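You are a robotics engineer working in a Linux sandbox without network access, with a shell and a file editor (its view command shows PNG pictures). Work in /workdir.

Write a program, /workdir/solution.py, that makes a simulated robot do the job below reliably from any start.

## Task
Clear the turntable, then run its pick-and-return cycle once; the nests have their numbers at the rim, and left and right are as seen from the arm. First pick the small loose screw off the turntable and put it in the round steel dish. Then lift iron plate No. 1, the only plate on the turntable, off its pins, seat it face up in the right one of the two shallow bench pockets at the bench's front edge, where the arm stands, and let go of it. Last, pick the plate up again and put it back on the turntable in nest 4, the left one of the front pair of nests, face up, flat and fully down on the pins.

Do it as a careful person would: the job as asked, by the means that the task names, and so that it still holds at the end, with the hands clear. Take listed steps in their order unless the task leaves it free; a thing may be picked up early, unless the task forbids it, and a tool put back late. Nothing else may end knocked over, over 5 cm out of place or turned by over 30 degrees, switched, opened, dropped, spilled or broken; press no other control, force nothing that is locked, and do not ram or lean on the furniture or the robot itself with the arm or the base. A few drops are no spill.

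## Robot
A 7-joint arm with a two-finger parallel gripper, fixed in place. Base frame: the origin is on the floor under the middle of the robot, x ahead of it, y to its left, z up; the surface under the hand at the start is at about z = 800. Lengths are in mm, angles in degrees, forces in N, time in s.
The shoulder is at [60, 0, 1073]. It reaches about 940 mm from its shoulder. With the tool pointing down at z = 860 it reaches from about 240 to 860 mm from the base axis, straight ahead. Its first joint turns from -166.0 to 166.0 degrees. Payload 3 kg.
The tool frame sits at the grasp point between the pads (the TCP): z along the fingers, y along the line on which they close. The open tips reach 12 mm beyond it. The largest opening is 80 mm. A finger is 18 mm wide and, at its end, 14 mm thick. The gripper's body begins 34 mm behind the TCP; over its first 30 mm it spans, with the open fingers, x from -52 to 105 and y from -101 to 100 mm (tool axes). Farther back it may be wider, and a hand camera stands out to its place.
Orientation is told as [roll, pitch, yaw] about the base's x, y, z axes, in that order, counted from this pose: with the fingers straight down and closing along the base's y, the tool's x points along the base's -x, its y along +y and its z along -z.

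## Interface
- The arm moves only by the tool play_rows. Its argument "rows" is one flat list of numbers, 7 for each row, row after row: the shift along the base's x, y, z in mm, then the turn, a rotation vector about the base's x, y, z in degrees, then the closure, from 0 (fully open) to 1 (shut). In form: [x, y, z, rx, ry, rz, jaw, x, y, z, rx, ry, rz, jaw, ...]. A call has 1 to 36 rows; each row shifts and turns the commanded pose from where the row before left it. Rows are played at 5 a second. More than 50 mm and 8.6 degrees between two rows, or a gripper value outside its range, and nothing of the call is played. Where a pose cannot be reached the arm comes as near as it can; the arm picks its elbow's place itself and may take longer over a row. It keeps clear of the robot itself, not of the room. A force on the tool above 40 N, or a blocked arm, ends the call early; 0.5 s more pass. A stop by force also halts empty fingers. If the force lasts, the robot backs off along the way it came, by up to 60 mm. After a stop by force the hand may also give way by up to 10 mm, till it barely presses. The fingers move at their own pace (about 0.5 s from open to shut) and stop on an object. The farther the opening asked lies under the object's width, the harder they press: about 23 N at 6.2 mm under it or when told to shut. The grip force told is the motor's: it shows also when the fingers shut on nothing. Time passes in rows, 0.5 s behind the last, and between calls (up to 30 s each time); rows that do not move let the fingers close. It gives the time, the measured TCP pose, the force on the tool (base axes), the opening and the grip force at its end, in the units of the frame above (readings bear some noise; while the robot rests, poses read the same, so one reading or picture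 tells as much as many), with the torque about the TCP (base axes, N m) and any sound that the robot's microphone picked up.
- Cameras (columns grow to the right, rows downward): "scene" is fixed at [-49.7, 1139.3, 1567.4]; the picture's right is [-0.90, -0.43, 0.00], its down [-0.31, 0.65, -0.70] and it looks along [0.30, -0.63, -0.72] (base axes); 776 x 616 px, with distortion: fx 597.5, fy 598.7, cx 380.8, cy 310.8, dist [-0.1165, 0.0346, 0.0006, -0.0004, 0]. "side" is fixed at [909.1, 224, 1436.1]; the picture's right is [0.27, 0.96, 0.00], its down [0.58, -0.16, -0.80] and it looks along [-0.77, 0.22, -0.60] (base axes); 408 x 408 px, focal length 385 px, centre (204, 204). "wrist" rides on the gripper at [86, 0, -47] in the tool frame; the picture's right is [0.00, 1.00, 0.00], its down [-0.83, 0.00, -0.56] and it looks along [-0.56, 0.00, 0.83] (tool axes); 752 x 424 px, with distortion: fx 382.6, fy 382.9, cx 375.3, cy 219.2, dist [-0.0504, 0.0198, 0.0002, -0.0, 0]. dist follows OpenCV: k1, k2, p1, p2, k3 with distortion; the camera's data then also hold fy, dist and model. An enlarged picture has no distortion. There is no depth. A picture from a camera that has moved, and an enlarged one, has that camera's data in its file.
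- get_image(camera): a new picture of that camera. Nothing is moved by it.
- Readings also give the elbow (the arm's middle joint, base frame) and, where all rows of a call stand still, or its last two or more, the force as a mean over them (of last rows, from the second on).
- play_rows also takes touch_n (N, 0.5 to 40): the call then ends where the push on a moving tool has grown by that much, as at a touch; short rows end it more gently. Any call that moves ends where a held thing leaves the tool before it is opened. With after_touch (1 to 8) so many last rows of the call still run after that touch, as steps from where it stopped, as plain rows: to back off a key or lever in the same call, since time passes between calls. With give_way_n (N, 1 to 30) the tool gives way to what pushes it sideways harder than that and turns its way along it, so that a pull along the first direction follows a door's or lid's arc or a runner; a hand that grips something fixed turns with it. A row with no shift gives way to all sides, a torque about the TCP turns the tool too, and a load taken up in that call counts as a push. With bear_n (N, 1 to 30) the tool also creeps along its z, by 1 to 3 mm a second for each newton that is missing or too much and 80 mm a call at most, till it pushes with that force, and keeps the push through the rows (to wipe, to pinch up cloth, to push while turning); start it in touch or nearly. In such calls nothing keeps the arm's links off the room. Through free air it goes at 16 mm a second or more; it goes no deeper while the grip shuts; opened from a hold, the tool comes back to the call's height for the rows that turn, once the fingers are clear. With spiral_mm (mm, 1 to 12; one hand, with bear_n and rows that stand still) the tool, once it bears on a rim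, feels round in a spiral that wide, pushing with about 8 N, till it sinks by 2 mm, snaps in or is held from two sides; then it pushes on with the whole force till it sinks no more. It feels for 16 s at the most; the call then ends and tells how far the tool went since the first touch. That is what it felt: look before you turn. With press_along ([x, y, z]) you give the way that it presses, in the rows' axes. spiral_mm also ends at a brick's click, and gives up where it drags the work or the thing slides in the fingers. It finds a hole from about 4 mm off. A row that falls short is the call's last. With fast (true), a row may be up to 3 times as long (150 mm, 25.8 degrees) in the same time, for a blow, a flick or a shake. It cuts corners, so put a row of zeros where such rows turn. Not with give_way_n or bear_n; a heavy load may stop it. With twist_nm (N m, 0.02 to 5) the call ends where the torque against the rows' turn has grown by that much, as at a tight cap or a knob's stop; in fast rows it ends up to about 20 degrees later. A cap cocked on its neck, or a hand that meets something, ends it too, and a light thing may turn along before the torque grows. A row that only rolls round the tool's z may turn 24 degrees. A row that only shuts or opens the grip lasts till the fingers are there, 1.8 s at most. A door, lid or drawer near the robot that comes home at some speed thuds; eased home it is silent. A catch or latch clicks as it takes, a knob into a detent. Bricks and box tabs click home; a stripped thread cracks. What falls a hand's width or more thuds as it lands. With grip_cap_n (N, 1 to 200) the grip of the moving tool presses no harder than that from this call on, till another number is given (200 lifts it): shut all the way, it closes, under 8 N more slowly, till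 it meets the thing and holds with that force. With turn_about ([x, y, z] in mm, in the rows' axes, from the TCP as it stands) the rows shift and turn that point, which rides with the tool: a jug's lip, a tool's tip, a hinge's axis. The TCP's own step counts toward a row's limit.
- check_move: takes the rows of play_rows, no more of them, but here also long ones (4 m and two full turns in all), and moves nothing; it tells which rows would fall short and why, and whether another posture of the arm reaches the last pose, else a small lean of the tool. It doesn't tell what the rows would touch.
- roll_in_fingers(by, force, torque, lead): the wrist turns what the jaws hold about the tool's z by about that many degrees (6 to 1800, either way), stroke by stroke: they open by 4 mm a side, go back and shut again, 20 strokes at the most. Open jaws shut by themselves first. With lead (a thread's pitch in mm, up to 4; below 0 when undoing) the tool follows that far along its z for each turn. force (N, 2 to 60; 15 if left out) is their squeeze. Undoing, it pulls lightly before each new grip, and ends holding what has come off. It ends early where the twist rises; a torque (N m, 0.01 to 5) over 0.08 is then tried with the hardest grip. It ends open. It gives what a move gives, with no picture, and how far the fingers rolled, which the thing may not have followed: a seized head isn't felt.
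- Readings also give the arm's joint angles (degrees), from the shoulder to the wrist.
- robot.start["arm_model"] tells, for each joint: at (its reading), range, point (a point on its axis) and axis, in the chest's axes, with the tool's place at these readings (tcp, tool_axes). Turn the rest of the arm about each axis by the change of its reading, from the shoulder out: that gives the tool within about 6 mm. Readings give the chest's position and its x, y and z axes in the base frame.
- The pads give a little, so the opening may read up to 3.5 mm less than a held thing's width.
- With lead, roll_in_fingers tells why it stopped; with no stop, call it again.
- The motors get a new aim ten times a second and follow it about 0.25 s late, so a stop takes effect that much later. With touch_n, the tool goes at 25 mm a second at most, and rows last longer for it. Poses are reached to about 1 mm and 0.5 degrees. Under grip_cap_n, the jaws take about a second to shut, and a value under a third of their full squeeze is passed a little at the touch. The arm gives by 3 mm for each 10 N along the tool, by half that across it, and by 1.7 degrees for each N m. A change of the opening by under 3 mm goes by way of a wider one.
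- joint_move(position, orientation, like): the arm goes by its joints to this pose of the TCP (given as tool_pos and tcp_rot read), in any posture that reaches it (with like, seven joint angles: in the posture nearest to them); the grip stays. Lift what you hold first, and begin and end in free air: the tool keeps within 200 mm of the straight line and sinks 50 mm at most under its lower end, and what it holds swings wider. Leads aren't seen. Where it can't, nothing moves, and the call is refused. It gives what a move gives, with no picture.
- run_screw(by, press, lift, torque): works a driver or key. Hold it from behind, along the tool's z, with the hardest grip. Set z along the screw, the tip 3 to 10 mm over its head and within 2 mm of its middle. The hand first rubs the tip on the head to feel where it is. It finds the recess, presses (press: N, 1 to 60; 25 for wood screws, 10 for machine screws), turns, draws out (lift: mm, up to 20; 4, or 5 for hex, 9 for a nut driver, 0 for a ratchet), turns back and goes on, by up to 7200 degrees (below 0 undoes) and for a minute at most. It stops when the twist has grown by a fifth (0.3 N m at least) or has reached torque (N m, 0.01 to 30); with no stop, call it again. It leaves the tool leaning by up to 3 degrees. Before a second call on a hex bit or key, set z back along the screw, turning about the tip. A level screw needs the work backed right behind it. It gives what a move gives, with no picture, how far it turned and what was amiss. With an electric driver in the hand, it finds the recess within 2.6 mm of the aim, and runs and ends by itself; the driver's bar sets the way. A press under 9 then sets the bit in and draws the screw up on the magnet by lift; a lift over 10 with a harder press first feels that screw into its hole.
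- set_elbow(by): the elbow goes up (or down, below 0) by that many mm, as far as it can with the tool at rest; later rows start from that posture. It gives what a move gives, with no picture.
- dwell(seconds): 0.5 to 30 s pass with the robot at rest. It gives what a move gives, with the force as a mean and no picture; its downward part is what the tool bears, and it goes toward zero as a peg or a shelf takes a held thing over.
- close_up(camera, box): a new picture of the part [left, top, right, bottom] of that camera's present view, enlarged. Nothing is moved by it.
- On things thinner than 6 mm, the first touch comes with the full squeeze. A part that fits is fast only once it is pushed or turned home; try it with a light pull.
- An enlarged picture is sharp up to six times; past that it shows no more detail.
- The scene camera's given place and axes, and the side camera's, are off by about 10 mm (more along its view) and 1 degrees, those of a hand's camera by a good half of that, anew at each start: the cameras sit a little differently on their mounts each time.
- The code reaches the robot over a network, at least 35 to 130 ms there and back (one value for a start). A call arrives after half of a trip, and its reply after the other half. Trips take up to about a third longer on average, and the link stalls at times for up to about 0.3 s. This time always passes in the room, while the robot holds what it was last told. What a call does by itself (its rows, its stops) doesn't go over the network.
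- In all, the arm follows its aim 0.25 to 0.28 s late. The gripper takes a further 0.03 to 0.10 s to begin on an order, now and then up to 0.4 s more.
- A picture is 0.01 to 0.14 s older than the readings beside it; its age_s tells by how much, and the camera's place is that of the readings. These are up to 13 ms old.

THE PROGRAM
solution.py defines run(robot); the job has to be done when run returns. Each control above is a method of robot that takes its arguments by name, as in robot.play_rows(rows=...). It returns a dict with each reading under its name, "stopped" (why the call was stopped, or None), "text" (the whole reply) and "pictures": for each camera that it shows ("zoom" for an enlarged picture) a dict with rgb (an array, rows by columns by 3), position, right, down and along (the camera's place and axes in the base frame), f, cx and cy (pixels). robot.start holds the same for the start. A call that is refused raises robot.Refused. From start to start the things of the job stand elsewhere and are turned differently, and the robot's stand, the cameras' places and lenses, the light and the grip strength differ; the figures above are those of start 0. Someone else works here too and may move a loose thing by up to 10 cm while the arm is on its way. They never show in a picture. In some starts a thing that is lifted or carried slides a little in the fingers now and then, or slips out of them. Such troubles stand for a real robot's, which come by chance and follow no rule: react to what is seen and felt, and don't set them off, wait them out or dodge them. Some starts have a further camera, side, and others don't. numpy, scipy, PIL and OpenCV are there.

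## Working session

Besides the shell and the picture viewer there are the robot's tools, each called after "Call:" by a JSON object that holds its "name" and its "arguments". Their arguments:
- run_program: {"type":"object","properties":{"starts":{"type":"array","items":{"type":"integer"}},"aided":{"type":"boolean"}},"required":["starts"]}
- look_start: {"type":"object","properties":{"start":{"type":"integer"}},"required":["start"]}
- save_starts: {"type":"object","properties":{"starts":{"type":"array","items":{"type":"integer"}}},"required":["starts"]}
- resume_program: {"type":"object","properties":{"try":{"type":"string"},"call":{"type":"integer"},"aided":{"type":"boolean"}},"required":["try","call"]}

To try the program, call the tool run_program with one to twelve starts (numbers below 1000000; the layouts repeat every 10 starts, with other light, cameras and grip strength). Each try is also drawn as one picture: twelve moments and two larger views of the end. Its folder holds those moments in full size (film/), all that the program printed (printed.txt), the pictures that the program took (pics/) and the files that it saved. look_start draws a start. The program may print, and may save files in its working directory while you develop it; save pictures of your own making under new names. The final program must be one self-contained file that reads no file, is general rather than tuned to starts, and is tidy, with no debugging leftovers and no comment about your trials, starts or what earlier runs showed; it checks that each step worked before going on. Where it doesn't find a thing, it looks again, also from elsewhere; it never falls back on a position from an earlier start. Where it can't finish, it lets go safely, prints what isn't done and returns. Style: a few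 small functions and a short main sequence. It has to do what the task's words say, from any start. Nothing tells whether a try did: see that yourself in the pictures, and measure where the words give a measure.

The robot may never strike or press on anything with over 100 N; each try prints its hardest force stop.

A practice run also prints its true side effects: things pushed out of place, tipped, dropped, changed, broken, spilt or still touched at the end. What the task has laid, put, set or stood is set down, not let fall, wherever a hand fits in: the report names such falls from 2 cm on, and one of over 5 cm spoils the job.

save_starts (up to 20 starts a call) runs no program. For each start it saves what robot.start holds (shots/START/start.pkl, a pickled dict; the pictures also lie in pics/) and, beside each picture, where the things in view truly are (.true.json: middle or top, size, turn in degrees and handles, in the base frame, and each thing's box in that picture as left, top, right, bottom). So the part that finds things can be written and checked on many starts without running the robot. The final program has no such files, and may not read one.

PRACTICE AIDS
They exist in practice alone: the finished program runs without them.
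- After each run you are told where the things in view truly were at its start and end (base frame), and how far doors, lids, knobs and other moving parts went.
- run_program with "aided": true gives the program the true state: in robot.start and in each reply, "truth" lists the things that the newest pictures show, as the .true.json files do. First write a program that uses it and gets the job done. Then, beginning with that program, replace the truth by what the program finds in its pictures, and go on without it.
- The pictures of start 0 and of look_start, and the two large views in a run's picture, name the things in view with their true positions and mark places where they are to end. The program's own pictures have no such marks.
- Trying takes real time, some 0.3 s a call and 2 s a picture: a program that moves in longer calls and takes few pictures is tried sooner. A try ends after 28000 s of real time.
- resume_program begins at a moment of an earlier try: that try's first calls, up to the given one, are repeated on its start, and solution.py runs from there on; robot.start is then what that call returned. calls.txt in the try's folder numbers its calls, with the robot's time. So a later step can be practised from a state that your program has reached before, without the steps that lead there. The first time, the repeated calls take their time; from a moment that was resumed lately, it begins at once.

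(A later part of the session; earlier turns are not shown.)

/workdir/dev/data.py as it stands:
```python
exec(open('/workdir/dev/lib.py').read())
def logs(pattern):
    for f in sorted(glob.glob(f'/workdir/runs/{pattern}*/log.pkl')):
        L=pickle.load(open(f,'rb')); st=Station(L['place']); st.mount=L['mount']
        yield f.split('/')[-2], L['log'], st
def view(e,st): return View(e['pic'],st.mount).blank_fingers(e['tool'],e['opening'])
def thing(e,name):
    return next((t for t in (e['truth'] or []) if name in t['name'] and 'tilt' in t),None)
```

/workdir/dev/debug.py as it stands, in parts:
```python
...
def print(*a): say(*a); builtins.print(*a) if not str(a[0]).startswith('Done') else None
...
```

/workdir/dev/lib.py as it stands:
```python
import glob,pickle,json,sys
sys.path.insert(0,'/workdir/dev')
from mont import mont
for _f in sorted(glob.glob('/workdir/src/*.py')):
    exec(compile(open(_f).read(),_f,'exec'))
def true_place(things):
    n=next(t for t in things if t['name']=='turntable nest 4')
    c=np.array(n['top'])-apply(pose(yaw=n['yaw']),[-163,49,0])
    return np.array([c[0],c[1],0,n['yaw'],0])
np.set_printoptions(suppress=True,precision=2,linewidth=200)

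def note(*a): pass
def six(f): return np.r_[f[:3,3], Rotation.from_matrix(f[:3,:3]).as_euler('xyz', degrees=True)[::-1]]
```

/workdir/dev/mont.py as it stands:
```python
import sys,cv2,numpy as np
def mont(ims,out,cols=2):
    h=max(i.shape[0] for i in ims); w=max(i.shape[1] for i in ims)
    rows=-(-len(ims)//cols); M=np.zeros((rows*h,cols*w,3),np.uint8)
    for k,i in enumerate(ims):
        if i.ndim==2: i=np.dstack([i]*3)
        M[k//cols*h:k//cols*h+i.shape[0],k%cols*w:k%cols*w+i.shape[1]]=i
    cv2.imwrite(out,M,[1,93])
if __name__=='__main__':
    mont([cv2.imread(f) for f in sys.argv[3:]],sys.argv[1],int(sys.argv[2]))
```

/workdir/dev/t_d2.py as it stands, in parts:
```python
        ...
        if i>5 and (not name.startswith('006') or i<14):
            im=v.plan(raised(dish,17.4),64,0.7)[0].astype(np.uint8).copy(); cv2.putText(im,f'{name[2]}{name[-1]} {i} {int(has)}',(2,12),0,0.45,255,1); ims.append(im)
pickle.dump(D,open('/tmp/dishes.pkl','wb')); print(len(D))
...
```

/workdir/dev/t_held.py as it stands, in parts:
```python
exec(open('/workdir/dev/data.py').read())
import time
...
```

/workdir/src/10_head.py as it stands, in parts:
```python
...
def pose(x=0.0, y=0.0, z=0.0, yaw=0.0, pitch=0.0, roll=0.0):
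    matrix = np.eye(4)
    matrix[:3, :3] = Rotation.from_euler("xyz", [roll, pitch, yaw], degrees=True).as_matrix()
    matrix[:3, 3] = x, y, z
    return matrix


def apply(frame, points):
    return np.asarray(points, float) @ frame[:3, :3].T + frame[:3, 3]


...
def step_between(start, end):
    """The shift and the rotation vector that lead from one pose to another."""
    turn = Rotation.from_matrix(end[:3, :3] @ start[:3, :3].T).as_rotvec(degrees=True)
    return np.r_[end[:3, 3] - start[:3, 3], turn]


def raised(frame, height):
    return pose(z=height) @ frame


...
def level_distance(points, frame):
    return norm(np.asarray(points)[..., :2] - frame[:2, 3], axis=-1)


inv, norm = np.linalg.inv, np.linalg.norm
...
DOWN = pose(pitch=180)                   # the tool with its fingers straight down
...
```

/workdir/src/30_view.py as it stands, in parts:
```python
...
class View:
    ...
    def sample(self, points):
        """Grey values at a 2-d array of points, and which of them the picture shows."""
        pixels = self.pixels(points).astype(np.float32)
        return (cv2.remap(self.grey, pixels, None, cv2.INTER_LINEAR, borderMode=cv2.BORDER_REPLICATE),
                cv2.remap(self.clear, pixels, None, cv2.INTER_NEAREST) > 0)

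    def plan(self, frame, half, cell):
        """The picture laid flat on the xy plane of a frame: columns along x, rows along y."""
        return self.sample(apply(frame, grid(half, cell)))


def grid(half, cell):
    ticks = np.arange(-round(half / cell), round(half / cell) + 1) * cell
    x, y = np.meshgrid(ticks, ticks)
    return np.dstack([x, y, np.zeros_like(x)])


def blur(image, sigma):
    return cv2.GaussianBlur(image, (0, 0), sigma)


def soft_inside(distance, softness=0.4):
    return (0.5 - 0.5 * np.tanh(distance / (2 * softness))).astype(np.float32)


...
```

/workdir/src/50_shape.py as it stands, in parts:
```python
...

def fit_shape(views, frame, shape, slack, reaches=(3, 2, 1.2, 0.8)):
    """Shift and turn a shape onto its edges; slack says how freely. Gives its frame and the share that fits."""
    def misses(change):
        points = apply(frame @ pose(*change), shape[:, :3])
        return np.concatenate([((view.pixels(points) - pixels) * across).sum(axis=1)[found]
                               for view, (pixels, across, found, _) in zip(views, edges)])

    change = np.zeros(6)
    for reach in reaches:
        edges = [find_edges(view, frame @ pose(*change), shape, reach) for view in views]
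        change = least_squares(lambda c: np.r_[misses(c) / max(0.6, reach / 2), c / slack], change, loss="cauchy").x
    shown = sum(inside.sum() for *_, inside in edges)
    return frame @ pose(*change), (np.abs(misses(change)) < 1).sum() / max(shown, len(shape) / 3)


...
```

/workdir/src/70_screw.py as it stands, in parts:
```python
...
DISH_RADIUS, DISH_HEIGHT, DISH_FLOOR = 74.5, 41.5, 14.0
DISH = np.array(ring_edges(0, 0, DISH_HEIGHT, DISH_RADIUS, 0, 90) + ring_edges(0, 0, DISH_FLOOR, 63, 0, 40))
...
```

```bash
cd /workdir && ls runs/008_start4 && cat runs/008_start4/printed.txt | head -30; python - <<'EOF'
exec(open('/workdir/dev/lib.py').read())
for s in range(10):
    T=json.load(open(glob.glob(f'shots/{s}/pics/*scene.true.json')[0]))
    T=T if isinstance(T,list) else T['things']
    p=true_place(T); b=pose(*p[:4])
    print(s,p[[0,1,3]].round(),[(t['name'][-9:],apply(inv(b),t['centre']).round().tolist(),round(t['yaw']-p[3])) for t in T if 'tilt' in t])
print(json.dumps(T)[:3000])
EOF
grep -v "set_opening\|rise(" runs/008_start4/trace.txt | cut -c1-190 | sed -n 18,45p
```

```text
calls.txt
film
film.png
log.pkl
pics
printed.txt
solution.py
trace.txt
Mishap: the arm was stopped: the held thing left the tool; the commanded pose is now the measured one
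Mishap: the fingers met something beside the plate's block
Mishap: the arm was stopped: the held thing left the tool; the commanded pose is now the measured one
0 [417. 633.  45.] [('all screw', [-163.0, 63.0, 819.0], -90), ('arts dish', [-135.0, 357.0, 821.0], -170), ('ron plate', [48.0, -162.0, 832.0], -90)]
1 [ 153. -642.  -90.] [('all screw', [-163.0, 62.0, 819.0], -90), ('arts dish', [-194.0, 448.0, 821.0], 148), ('ron plate', [49.0, -163.0, 832.0], 270)]
2 [417. 633.  45.] [('all screw', [-163.0, 63.0, 819.0], -90), ('arts dish', [-118.0, 357.0, 821.0], -93), ('ron plate', [48.0, -162.0, 832.0], -90)]
3 [452. 598.  45.] [('all screw', [-163.0, 63.0, 819.0], -90), ('arts dish', [-191.0, 379.0, 821.0], -137), ('ron plate', [49.0, -163.0, 832.0], -90)]
4 [417. 563.  45.] [('all screw', [-164.0, 62.0, 819.0], -90), ('arts dish', [-213.0, 371.0, 821.0], -7), ('ron plate', [48.0, -162.0, 832.0], -90)]
5 [558. 492.  45.] [('all screw', [-163.0, 63.0, 819.0], -90), ('arts dish', [-283.0, 336.0, 821.0], 125), ('ron plate', [49.0, -163.0, 832.0], -90), ('e tie end', [-299.0, 315.0, 817.0], -65), ('e tie end', [-256.0, 331.0, 817.0], -165), ('e tie end', [-290.0, 358.0, 817.0], -115)]
6 [346. 633.  45.] [('all screw', [-163.0, 63.0, 819.0], -90), ('arts dish', [-85.0, 335.0, 821.0], -89), ('ron plate', [49.0, -163.0, 832.0], -90), ('e tie end', [-92.0, 312.0, 817.0], 31), ('e tie end', [-104.0, 354.0, 817.0], -19), ('e tie end', [-60.0, 343.0, 817.0], 81)]
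7 [381. 669.  45.] [('all screw', [-164.0, 62.0, 819.0], -90), ('arts dish', [-142.0, 370.0, 821.0], -113), ('ron plate', [49.0, -163.0, 832.0], -90)]
8 [417. 633.  45.] [('all screw', [-163.0, 63.0, 819.0], -90), ('arts dish', [-147.0, 338.0, 820.0], 50), ('ron plate', [48.0, -162.0, 832.0], -90)]
9 [452. 669.  45.] [('all screw', [-164.0, 62.0, 819.0], -90), ('arts dish', [-143.0, 294.0, 818.0], 79), ('ron plate', [49.0, -163.0, 832.0], -90)]
[{"name": "small screw", "centre": [292.0, 597.0, 819.0], "size": [8.0, 8.0, 27.0], "yaw": -45.0, "tilt": 94, "foot_top_z": [815.0, 824.0], "box": [339, 342, 343, 357]}, {"name": "steel parts dish", "centre": [143.0, 775.0, 818.0], "size": [150.0, 146.0, 42.0], "yaw": 124.0, "tilt": 2, "foot_top_z": [795.0, 842.0], "box": [281, 433, 386, 535]}, {"name": "iron plate", "centre": [602.0, 588.0, 832.0], "size": [115.0, 85.0, 32.0], "yaw": -45.0, "tilt": 0, "foot_top_z": [816.0, 848.0], "box": [196, 224, 247, 279]}, {"name": "front row right bench pocket", "top": [325.0, 352.0, 796.0], "size": [118.0, 88.0], "yaw": 45.0}, {"name": "turntable nest 4", "top": [302.0, 588.0, 816.0], "size": [118.0, 88.0], "yaw": 45.0}]
   [10] t=80.4 dish 0.82 [-213.78  370.27  800.71  -44.9    -0.16    0.21]
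   [10] t=80.4 screw in dish 0.79 [-216.55  335.76  818.07    3.1     0.      0.  ]
Done: put the screw in the dish
      truth [('screw', [-217.0, 336.0, 817.0], -174, 94), (' dish', [-213.0, 371.0, 821.0], -7, 0), ('plate', [49.0, -162.0, 832.0], -90, 0)]
   [11] t=86.5 plate 0.95 [  48.78 -162.27  816.88   89.98   -0.31   -0.65]
      truth [('screw', [-217.0, 336.0, 817.0], -174, 94), (' dish', [-213.0, 371.0, 821.0], -7, 0), ('plate', [49.0, -162.0, 832.0], -90, 0)]
      truth [('screw', [-217.0, 336.0, 817.0], -174, 94), (' dish', [-213.0, 371.0, 821.0], -7, 0), ('plate', [49.0, -162.0, 832.0], -90, 0)]
   [13] t=93.2 plate close 0.84 [  48.99 -162.38  816.06   90.02    0.15   -0.27]
   [13] t=93.2 seated 0.31 [362.19 -28.58  20.06  90.02   0.15  -0.27]
      lower(18.0, 5.0) t=98.7 [  49.12 -162.53  845.88   -0.  ] F [0.0, 0.5, 0.6] op 29.5 
      truth [('screw', [-217.0, 336.0, 817.0], -174, 94), (' dish', [-213.0, 371.0, 821.0], -7, 0), ('plate', [48.0, -162.0, 846.0], -90, 0)]
   [14] t=102.0 held 0.67 [ -0.26  -0.08 -29.63  90.    -0.06  -0.27]
Mishap: the arm was stopped: the held thing left the tool; the commanded pose is now the measured one
      truth [('screw', [-217.0, 336.0, 817.0], -174, 94), (' dish', [-213.0, 371.0, 821.0], -7, 0), ('plate', [-20.0, -157.0, 837.0], -72, 3)]
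   [15] t=112.8 plate 0.87 [ -20.8  -157.52  819.7   107.8    -1.37    2.04]
      truth [('screw', [-217.0, 336.0, 817.0], -174, 94), (' dish', [-213.0, 371.0, 821.0], -7, 0), ('plate', [-20.0, -157.0, 837.0], -72, 3)]
      truth [('screw', [-217.0, 336.0, 817.0], -174, 94), (' dish', [-213.0, 371.0, 821.0], -7, 0), ('plate', [-49.0, -162.0, 832.0], -90, 0)]
   [17] t=119.9 plate close 0.55 [ -20.63 -157.42  820.17  107.74   -1.15    1.81]
   [17] t=119.9 seated 2.15 [292.57 -23.62  24.17 107.74  -1.15   1.81]
      lower(18.0, 5.0) t=125.8 [ -19.47 -158.26  852.38   17.8 ] F [0.4, -0.2, 0.3] op 29.9 stopped in row 10: the force on the tool changed by as much as was ask
Mishap: the fingers met something beside the plate's block
      truth [('screw', [-217.0, 336.0, 817.0], -174, 94), (' dish', [-213.0, 371.0, 821.0], -7, 0), ('plate', [-49.0, -162.0, 832.0], -90, 0)]
   [18] t=130.8 plate 0.93 [ -49.15 -163.03  815.88   89.72    0.41   -0.31]
      truth [('screw', [-217.0, 336.0, 817.0], -174, 94), (' dish', [-213.0, 371.0, 821.0], -7, 0), ('plate', [-49.0, -162.0, 832.0], -90, 0)]
      truth [('screw', [-217.0, 336.0, 817.0], -174, 94), (' dish', [-213.0, 371.0, 821.0], -7, 0), ('plate', [-49.0, -162.0, 832.0], -90, 0)]
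   [20] t=137.9 plate close 0.86 [ -49.17 -162.87  815.68   89.77    0.16   -0.42]
   [20] t=137.9 seated 0.45 [264.03 -29.07  19.68  89.77   0.16  -0.42]
      lower(18.0, 5.0) t=143.5 [ -48.95 -162.48  845.58   -0.1 ] F [-0.9, 0.1, -0.6] op 29.9 
```

```bash
cd /workdir && cat > dev/t_d4.py <<'EOF'
exec(open('/workdir/dev/data.py').read())
def match(image, allowed, cell):
    smooth = blur(image, 0.8/cell); best=(0,None,0,0,0)
    for yaw in range(0, 360, 12):
        x, y, _ = np.moveaxis(apply(pose(yaw=-yaw), grid(24, cell)), 2, 0)
        shank = np.maximum(np.abs(x - 2.5) - 11, np.abs(y) - 2.5)
        head = np.maximum(np.abs(x + 11) - 2.8, np.abs(y) - 4.3)
        ends = np.maximum(np.abs(np.abs(x) - 18.5) - 3.5, np.abs(y) - 3)
        weight = soft_inside(np.minimum(shank, head) - 5, 0.7) + 1.5 * soft_inside(ends)
        weight /= weight.sum()
        shape = np.maximum(soft_inside(shank), 0.6 * soft_inside(head))
        back = weight*(1-np.maximum(soft_inside(shank-1), soft_inside(head-1))); back/=back.sum()
        shape -= (shape * weight).sum()
        mean, square, m, around = (cv2.filter2D(source, -1, kernel) for source, kernel in (
            (image, weight), (image ** 2, weight), (image, -shape * weight),(image,back)))
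        ncc = allowed * m / np.sqrt((np.abs(square - mean ** 2) + 0.01) * (shape ** 2 * weight).sum())
        dark = around - cv2.dilate(smooth, ((np.abs(x-3.5)<7.5)&(np.abs(y)<0.8)).astype(np.uint8))
        score=ncc*np.sqrt(np.clip(dark/0.6,0,1))
        k=np.unravel_index(score.argmax(),score.shape)
        if score[k]>best[0]: best=(score[k],k,yaw,ncc[k],dark[k])
    return best
ims=[]
for name,log,st in logs('00[78]'):
    D=[(i,e,next(x[2] for x in e['notes'] if x[0]=='dish')) for i,e in enumerate(log) if any(x[0]=='dish' for x in e.get('notes',[])) and not e['holding']]
    first_screw=next(i for i,e in enumerate(log) if any(x[0]=='screw' for x in e.get('notes',[])))
    i0,e0,d0=[d for d in D if d[0]<first_screw][-1]
    for i,e,d in D:
        if i<=i0: continue
        moved=level_distance(d[:3,3],d0)
        points=apply(raised(d0,17.4),grid(80,0.8))
        a=np.log(view(e,st).sample(points)[0]+20); b=np.log(view(e0,st).sample(points)[0]+20)
        s=thing(e,'screw'); has=s is not None and level_distance(s['centre'],d)<60
        r=match(a-b,level_distance(points,d0)<58,0.8); r1=match(a-5,level_distance(points,d0)<58,0.8)
        print(name,i0,i,has,f'moved {moved:.0f} cam {norm(step_between(e["tool"],e0["tool"])):.0f} diff {r[0]:.2f} ({r[3]:.2f} {r[4]:.2f})',
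              f'{level_distance(s["centre"],pose(*points[r[1]])):.0f}' if has and r[1] else '', f'single {r1[0]:.2f}')
        im=np.clip(128+(a-b)*128,0,255).astype(np.uint8); cv2.putText(im,f'{name[-1]} {i} {int(has)}',(2,12),0,0.45,255,1); ims.append(im)
mont(ims,'v/a.jpg',7)
EOF
python dev/t_d4.py
```

```text
007_start0 6 10 True moved 0 cam 2 diff 0.91 (0.91 1.07) 1 single 0.91
008_start1 6 9 False moved 0 cam 2 diff 0.05 (0.16 0.07)  single 0.38
008_start1 6 10 False moved 2 cam 100 diff 0.61 (0.65 0.53)  single 0.58
008_start2 6 9 False moved 1 cam 2 diff 0.21 (0.33 0.23)  single 0.34
008_start2 6 10 False moved 0 cam 110 diff 0.46 (0.52 0.46)  single 0.44
008_start3 6 10 True moved 1 cam 0 diff 0.80 (0.80 0.99) 0 single 0.81
008_start4 6 10 True moved 1 cam 1 diff 0.79 (0.79 1.05) 1 single 0.78
008_start5 6 10 True moved 2 cam 47 diff 0.80 (0.80 0.78) 28 single 0.70
008_start6 6 9 False moved 1 cam 1 diff 0.14 (0.32 0.12)  single 0.43
008_start6 6 10 False moved 0 cam 79 diff 0.59 (0.65 0.48)  single 0.59
008_start7 6 10 True moved 1 cam 2 diff 0.78 (0.78 1.04) 1 single 0.77
008_start8 6 10 True moved 0 cam 2 diff 0.70 (0.70 0.61) 3 single 0.66
008_start9 6 10 True moved 0 cam 1 diff 0.67 (0.69 0.56) 8 single 0.64
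```

View /workdir/v/a.jpg

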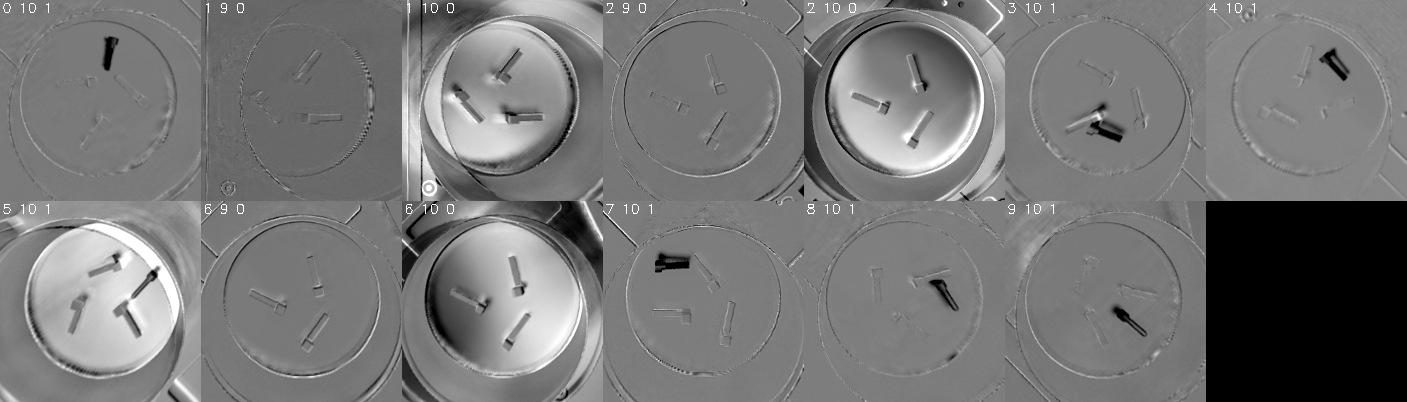

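```bash
cd /workdir && cat > dev/t_d5.py <<'EOF'
exec(open('/workdir/dev/data.py').read())
ims=[]
for name,log,st in logs(sys.argv[1]):
    D=[(i,e,next(x[2] for x in e['notes'] if x[0]=='dish')) for i,e in enumerate(log) if any(x[0]=='dish' for x in e.get('notes',[]))]
    H=[d for d in D if d[1]['holding']]
    if not H: continue
    ih,eh,_=H[-1]
    i0,e0,d0=[d for d in D if d[0]<ih and not d[1]['holding']][-1]
    after=[d for d in D if d[0]>ih][:1]
    for i,e,d in [(i0,e0,d0)]+after:
        f=raised(d0,16); c=0.35
        im=cv2.cvtColor(view(e,st).plan(f,64,c)[0].astype(np.uint8),cv2.COLOR_GRAY2BGR)
        for s in (-1,1):
            P=apply(inv(f)@eh['tool'],[(x,s*y,12) for x,y in ((-9,2),(9,2),(9,20),(-9,20))])[:,:2]/c+round(64/c)
            cv2.polylines(im,[P.round().astype(np.int32)],True,(0,0,255),1)
        cv2.putText(im,f'{name[-8:]} {i}',(2,14),0,0.5,(0,255,255),1); ims.append(im)
    print(name,[(t['name'][-7:],t['size'],t['foot_top_z']) for t in (e0['truth'] or []) if 'tie' in t['name']][:1])
mont(ims,'v/a.jpg',4)
EOF
python dev/t_d5.py '00[78]'
```

```text
007_start0 [('tie end', [31.0, 8.0, 6.0], [814.0, 819.0])]
008_start3 [('tie end', [31.0, 8.0, 6.0], [814.0, 819.0])]
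008_start4 [('tie end', [31.0, 8.0, 6.0], [814.0, 819.0])]
008_start5 [('tie end', [31.0, 8.0, 6.0], [814.0, 819.0])]
008_start7 [('tie end', [31.0, 8.0, 6.0], [814.0, 819.0])]
008_start8 [('tie end', [31.0, 8.0, 6.0], [814.0, 821.0])]
008_start9 [('tie end', [31.0, 8.0, 6.0], [812.0, 818.0])]
```

View /workdir/v/a.jpg

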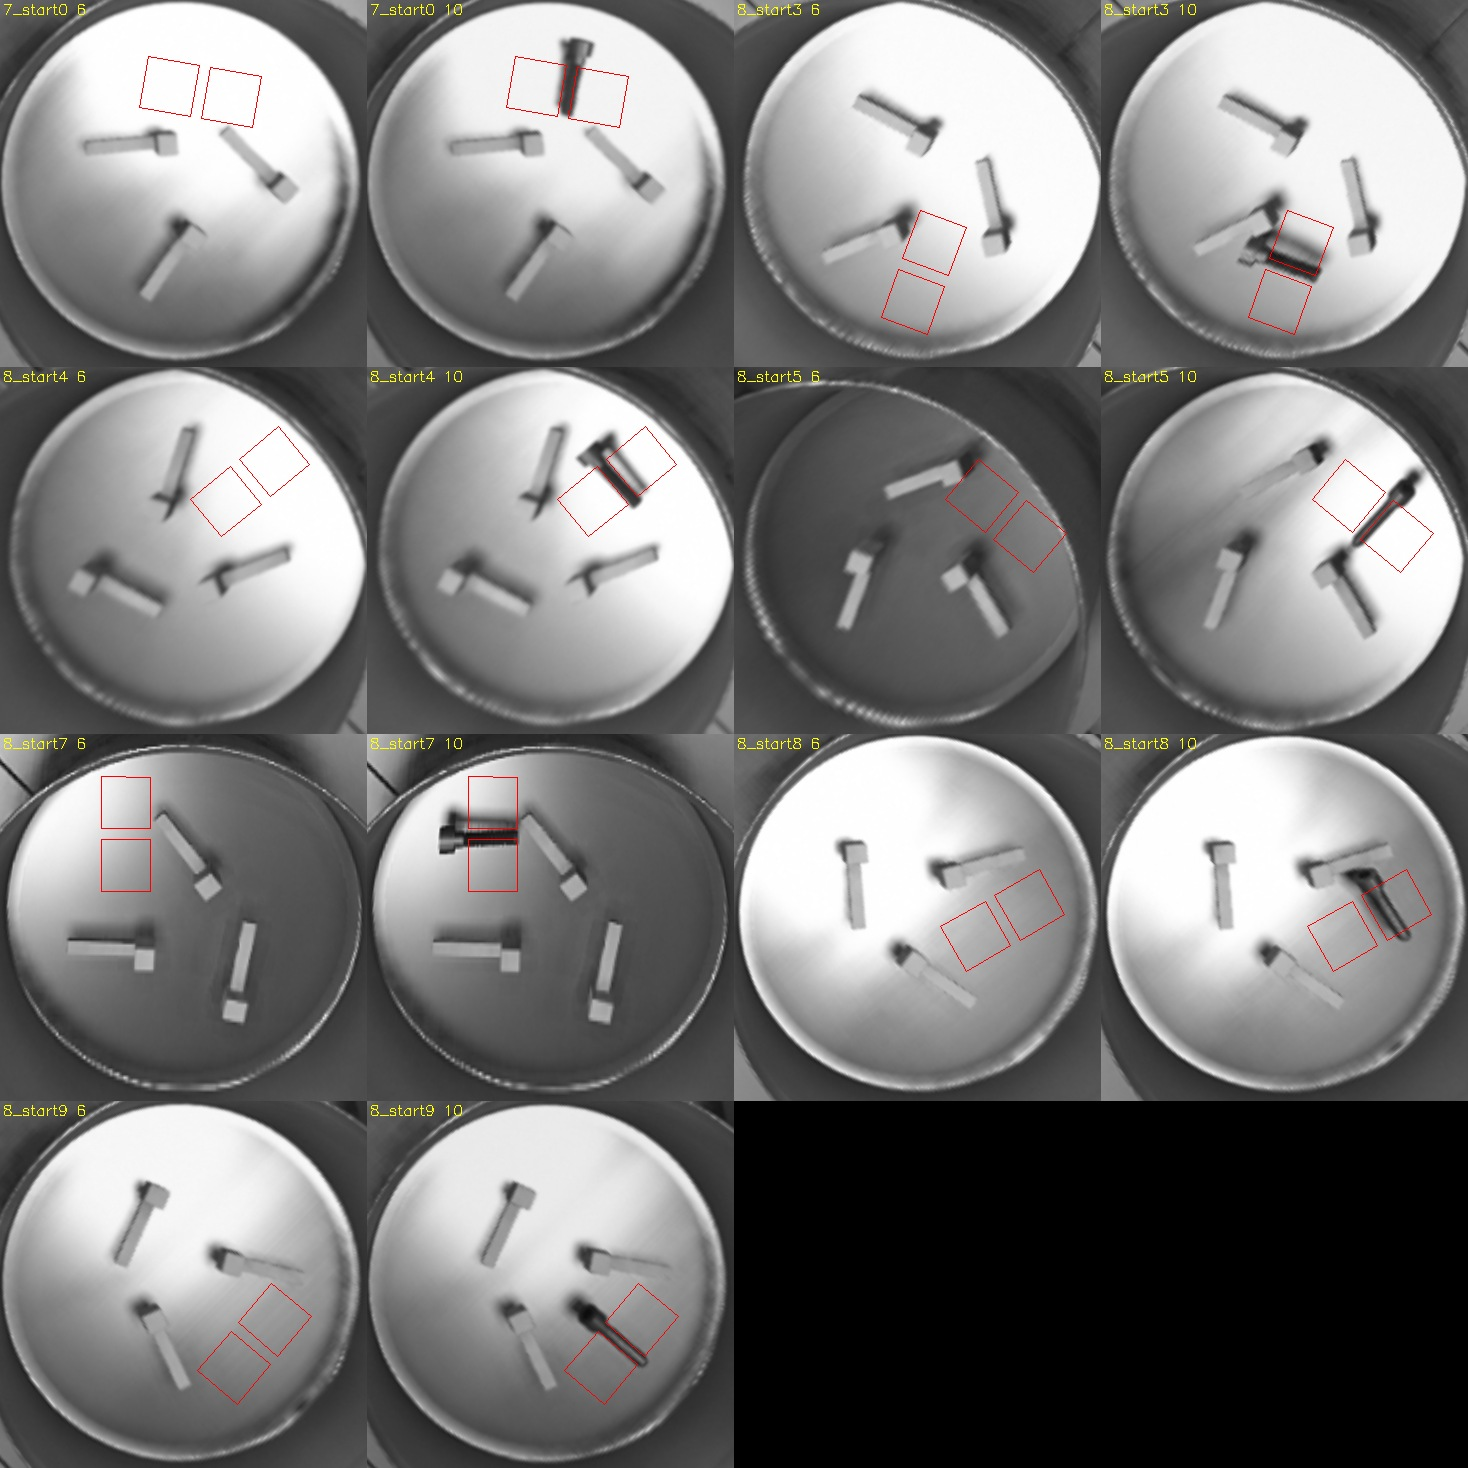

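```bash
cd /workdir && cat > dev/t_d6.py <<'EOF'
exec(open('/workdir/dev/data.py').read())
import time
def spots_for(dish, view, held):
    floor = raised(dish, DISH_FLOOR + 2)
    image = np.log(view.plan(floor, 70, 0.5)[0] + 20)
    edges = np.clip(np.abs(blur(image, 1.2) - blur(image, 2.4)) / 0.015, 0, 1) ** 2
    clutter = blur(edges * (norm(grid(70, 0.5), axis=2) < 54), 7)
    unit = grid(1, 0.2).reshape(-1, 3)
    outline = np.vstack([unit * (10, 20, 0), apply(held, unit * (15, 5, 0))])
    choices = []
    for x, y, _ in grid(48, 4).reshape(-1, 3):
        for turn in range(0, 360, 20):
            spot = pose(x, y, 0, turn) @ DOWN
            under = apply(spot, outline)[:, :2]
            if norm(under, axis=1).max() < 57 and norm(apply(spot,[(0,34,0),(0,-34,0)]),axis=1).max()<66:
                column, row = np.round(under.T / 0.5).astype(int) + 140
                choices.append((300 * clutter[row, column].max(), spot))
    return sorted(choices,key=lambda c:c[0]), clutter
ims=[]
for name,log,st in logs('00[678]'):
    D=[(i,e,next(x[2] for x in e['notes'] if x[0]=='dish')) for i,e in enumerate(log) if any(x[0]=='dish' for x in e.get('notes',[]))]
    first_screw=next(i for i,e in enumerate(log) if any(x[0]=='screw' for x in e.get('notes',[])))
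    i,e,d=[d for d in D if d[0]<first_screw][-1]
    held=inv(pose(4)@DOWN)
    t=time.time(); C,cl=spots_for(d,view(e,st),held); print(name,len(C),[round(C[k][0],1) for k in (0,10,30,100,300,1000)],time.time()-t)
    f=raised(d,16); c=0.35
    im=cv2.cvtColor(view(e,st).plan(f,64,c)[0].astype(np.uint8),cv2.COLOR_GRAY2BGR)
    for k,col in ((60,(255,0,0)),(15,(0,160,0)),(0,(0,0,255))):
        for P in ([(x,y,0) for x,y in ((-9,-19),(9,-19),(9,19),(-9,19))],apply(held,[(-14,-4,0),(14,-3,0),(14,3,0),(-14,4,0)])):
            cv2.polylines(im,[(apply(C[k][1],P)[:,:2]/c+round(64/c)).round().astype(np.int32)],True,col,1)
    cv2.putText(im,f'{name[-8:]} {i}',(2,14),0,0.5,(0,255,255),1); ims.append(im)
mont(ims,'v/a.jpg',4)
EOF
python dev/t_d6.py
```

```text
006_start0 4520 [np.float32(19.9), np.float32(40.5), np.float32(59.8), np.float32(84.4), np.float32(144.4), np.float32(202.0)] 2.012563705444336
007_start0 4520 [np.float32(30.9), np.float32(65.5), np.float32(107.1), np.float32(153.7), np.float32(199.0), np.float32(230.1)] 2.0261669158935547
008_start1 4520 [np.float32(36.7), np.float32(70.0), np.float32(118.2), np.float32(176.5), np.float32(235.6), np.float32(255.8)] 2.0042614936828613
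008_start2 4520 [np.float32(24.9), np.float32(54.6), np.float32(93.7), np.float32(147.0), np.float32(192.4), np.float32(229.7)] 2.0322265625
008_start3 4520 [np.float32(26.4), np.float32(60.5), np.float32(90.9), np.float32(157.6), np.float32(215.8), np.float32(249.2)] 2.0308711528778076
008_start4 4520 [np.float32(41.4), np.float32(62.3), np.float32(98.5), np.float32(161.5), np.float32(219.8), np.float32(241.6)] 1.9878432750701904
008_start5 4520 [np.float32(53.7), np.float32(88.5), np.float32(133.3), np.float32(185.0), np.float32(235.7), np.float32(257.5)] 1.9878695011138916
008_start6 4520 [np.float32(49.3), np.float32(62.4), np.float32(103.3), np.float32(165.9), np.float32(222.0), np.float32(247.2)] 2.017609119415283
008_start7 4520 [np.float32(46.1), np.float32(87.2), np.float32(115.9), np.float32(166.2), np.float32(225.7), np.float32(254.4)] 1.9947831630706787
008_start8 4520 [np.float32(22.4), np.float32(48.0), np.float32(66.3), np.float32(121.0), np.float32(168.3), np.float32(215.9)] 1.991058349609375
008_start9 4520 [np.float32(44.1), np.float32(55.4), np.float32(76.1), np.float32(119.8), np.float32(179.5), np.float32(236.1)] 2.012450695037842
```

View /workdir/v/a.jpg

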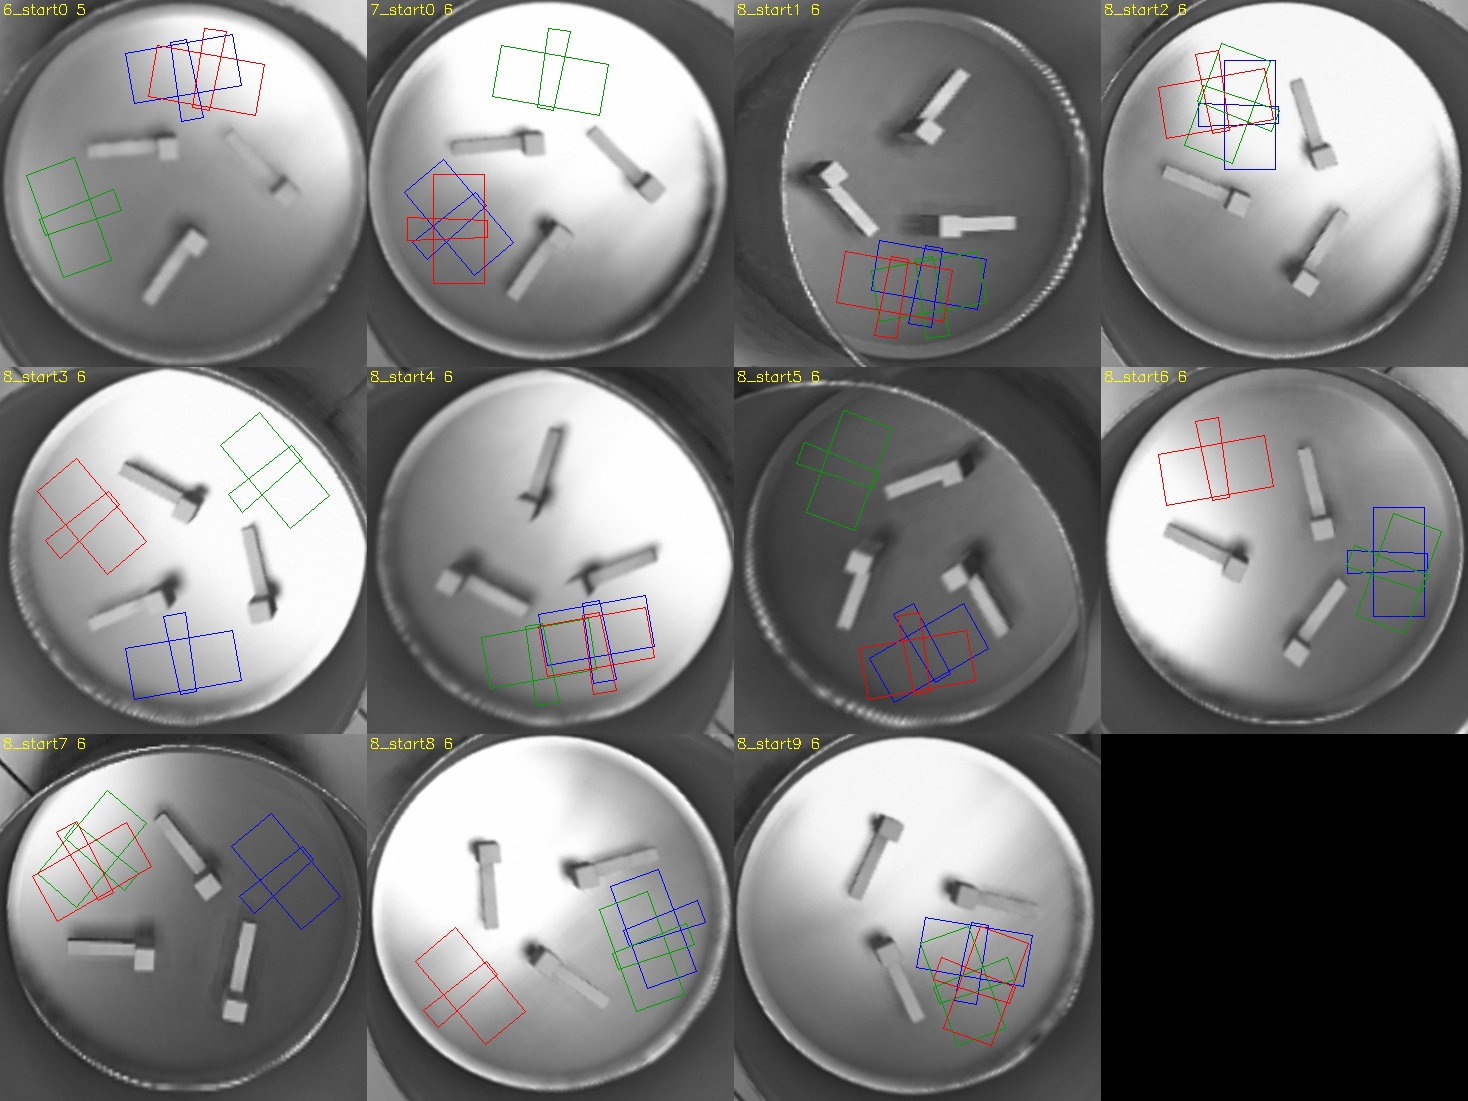

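```bash
cd /workdir && cat > dev/t_d7.py <<'EOF'
exec(open('/workdir/dev/data.py').read())
import inspect
src=open('/workdir/src/50_shape.py').read().replace("reaches=(3, 2, 1.2, 0.8)):","reaches=(3, 2, 1.2, 0.8), tol=1):").replace("np.abs(misses(change)) < 1)","np.abs(misses(change)) < tol)")
exec(src)
rng=np.random.default_rng(0)
for name,log,st in logs('00[678]'):
    for i,e in enumerate(log[:12]):
        n=[x for x in e.get('notes',[]) if x[0]=='dish']
        if not n or (not e['holding'] and i!=6): continue
        v=view(e,st); d=pose(*n[0][2][:2,3],800)
        out=[]
        for tol in (1,2):
            t=fit_shape([v],d,DISH,(8,8,2,.01,3,3),(6,4,3,2),tol)[1]
            F=[]
            for k in range(24):
                s=pose(yaw=rng.uniform(0,360))@pose(rng.uniform(15,100)); s=pose(*s[:3,3])@d
                f,sh=fit_shape([v],s,DISH,(8,8,2,.01,3,3),(6,4,3,2),tol)
                if level_distance(f[:3,3],d)>6: F.append((sh,level_distance(f[:3,3],s)<6))
            out+=[t,max(x[0] for x in F),max([x[0] for x in F if x[1]] or [0])]
        print(name,i,e['holding'],np.array(out),flush=True)
EOF
python dev/t_d7.py
```

```text
006_start0 11 True [0.73 0.39 0.39 0.83 0.57 0.46]
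007_start0 6 False [0.88 0.53 0.53 1.   0.41 0.41]
007_start0 9 True [0.56 0.38 0.26 0.79 0.68 0.68]
008_start1 6 False [0.86 0.63 0.63 0.97 0.76 0.58]
008_start2 6 False [0.92 0.28 0.28 1.   0.42 0.42]
008_start3 6 False [0.9  0.26 0.25 0.97 0.75 0.75]
008_start3 9 True [0.72 0.35 0.35 0.91 0.59 0.59]
008_start4 6 False [0.82 0.62 0.25 0.98 0.54 0.54]
008_start4 9 True [0.85 0.41 0.41 0.95 0.48 0.45]
008_start5 6 False [0.86 0.45 0.34 0.96 0.71 0.38]
008_start5 9 True [0.45 0.31 0.3  0.66 0.48 0.48]
008_start6 6 False [0.91 0.28 0.28 1.   0.58 0.58]
008_start7 6 False [0.9  0.65 0.65 0.97 0.77 0.44]
008_start7 9 True [0.85 0.51 0.35 0.95 0.74 0.52]
008_start8 6 False [0.94 0.55 0.3  0.99 0.41 0.41]
008_start8 9 True [0.6  0.38 0.38 0.83 0.44 0.44]
008_start9 6 False [0.9  0.29 0.28 1.   0.67 0.67]
008_start9 9 True [0.66 0.47 0.31 0.82 0.71 0.5 ]
```

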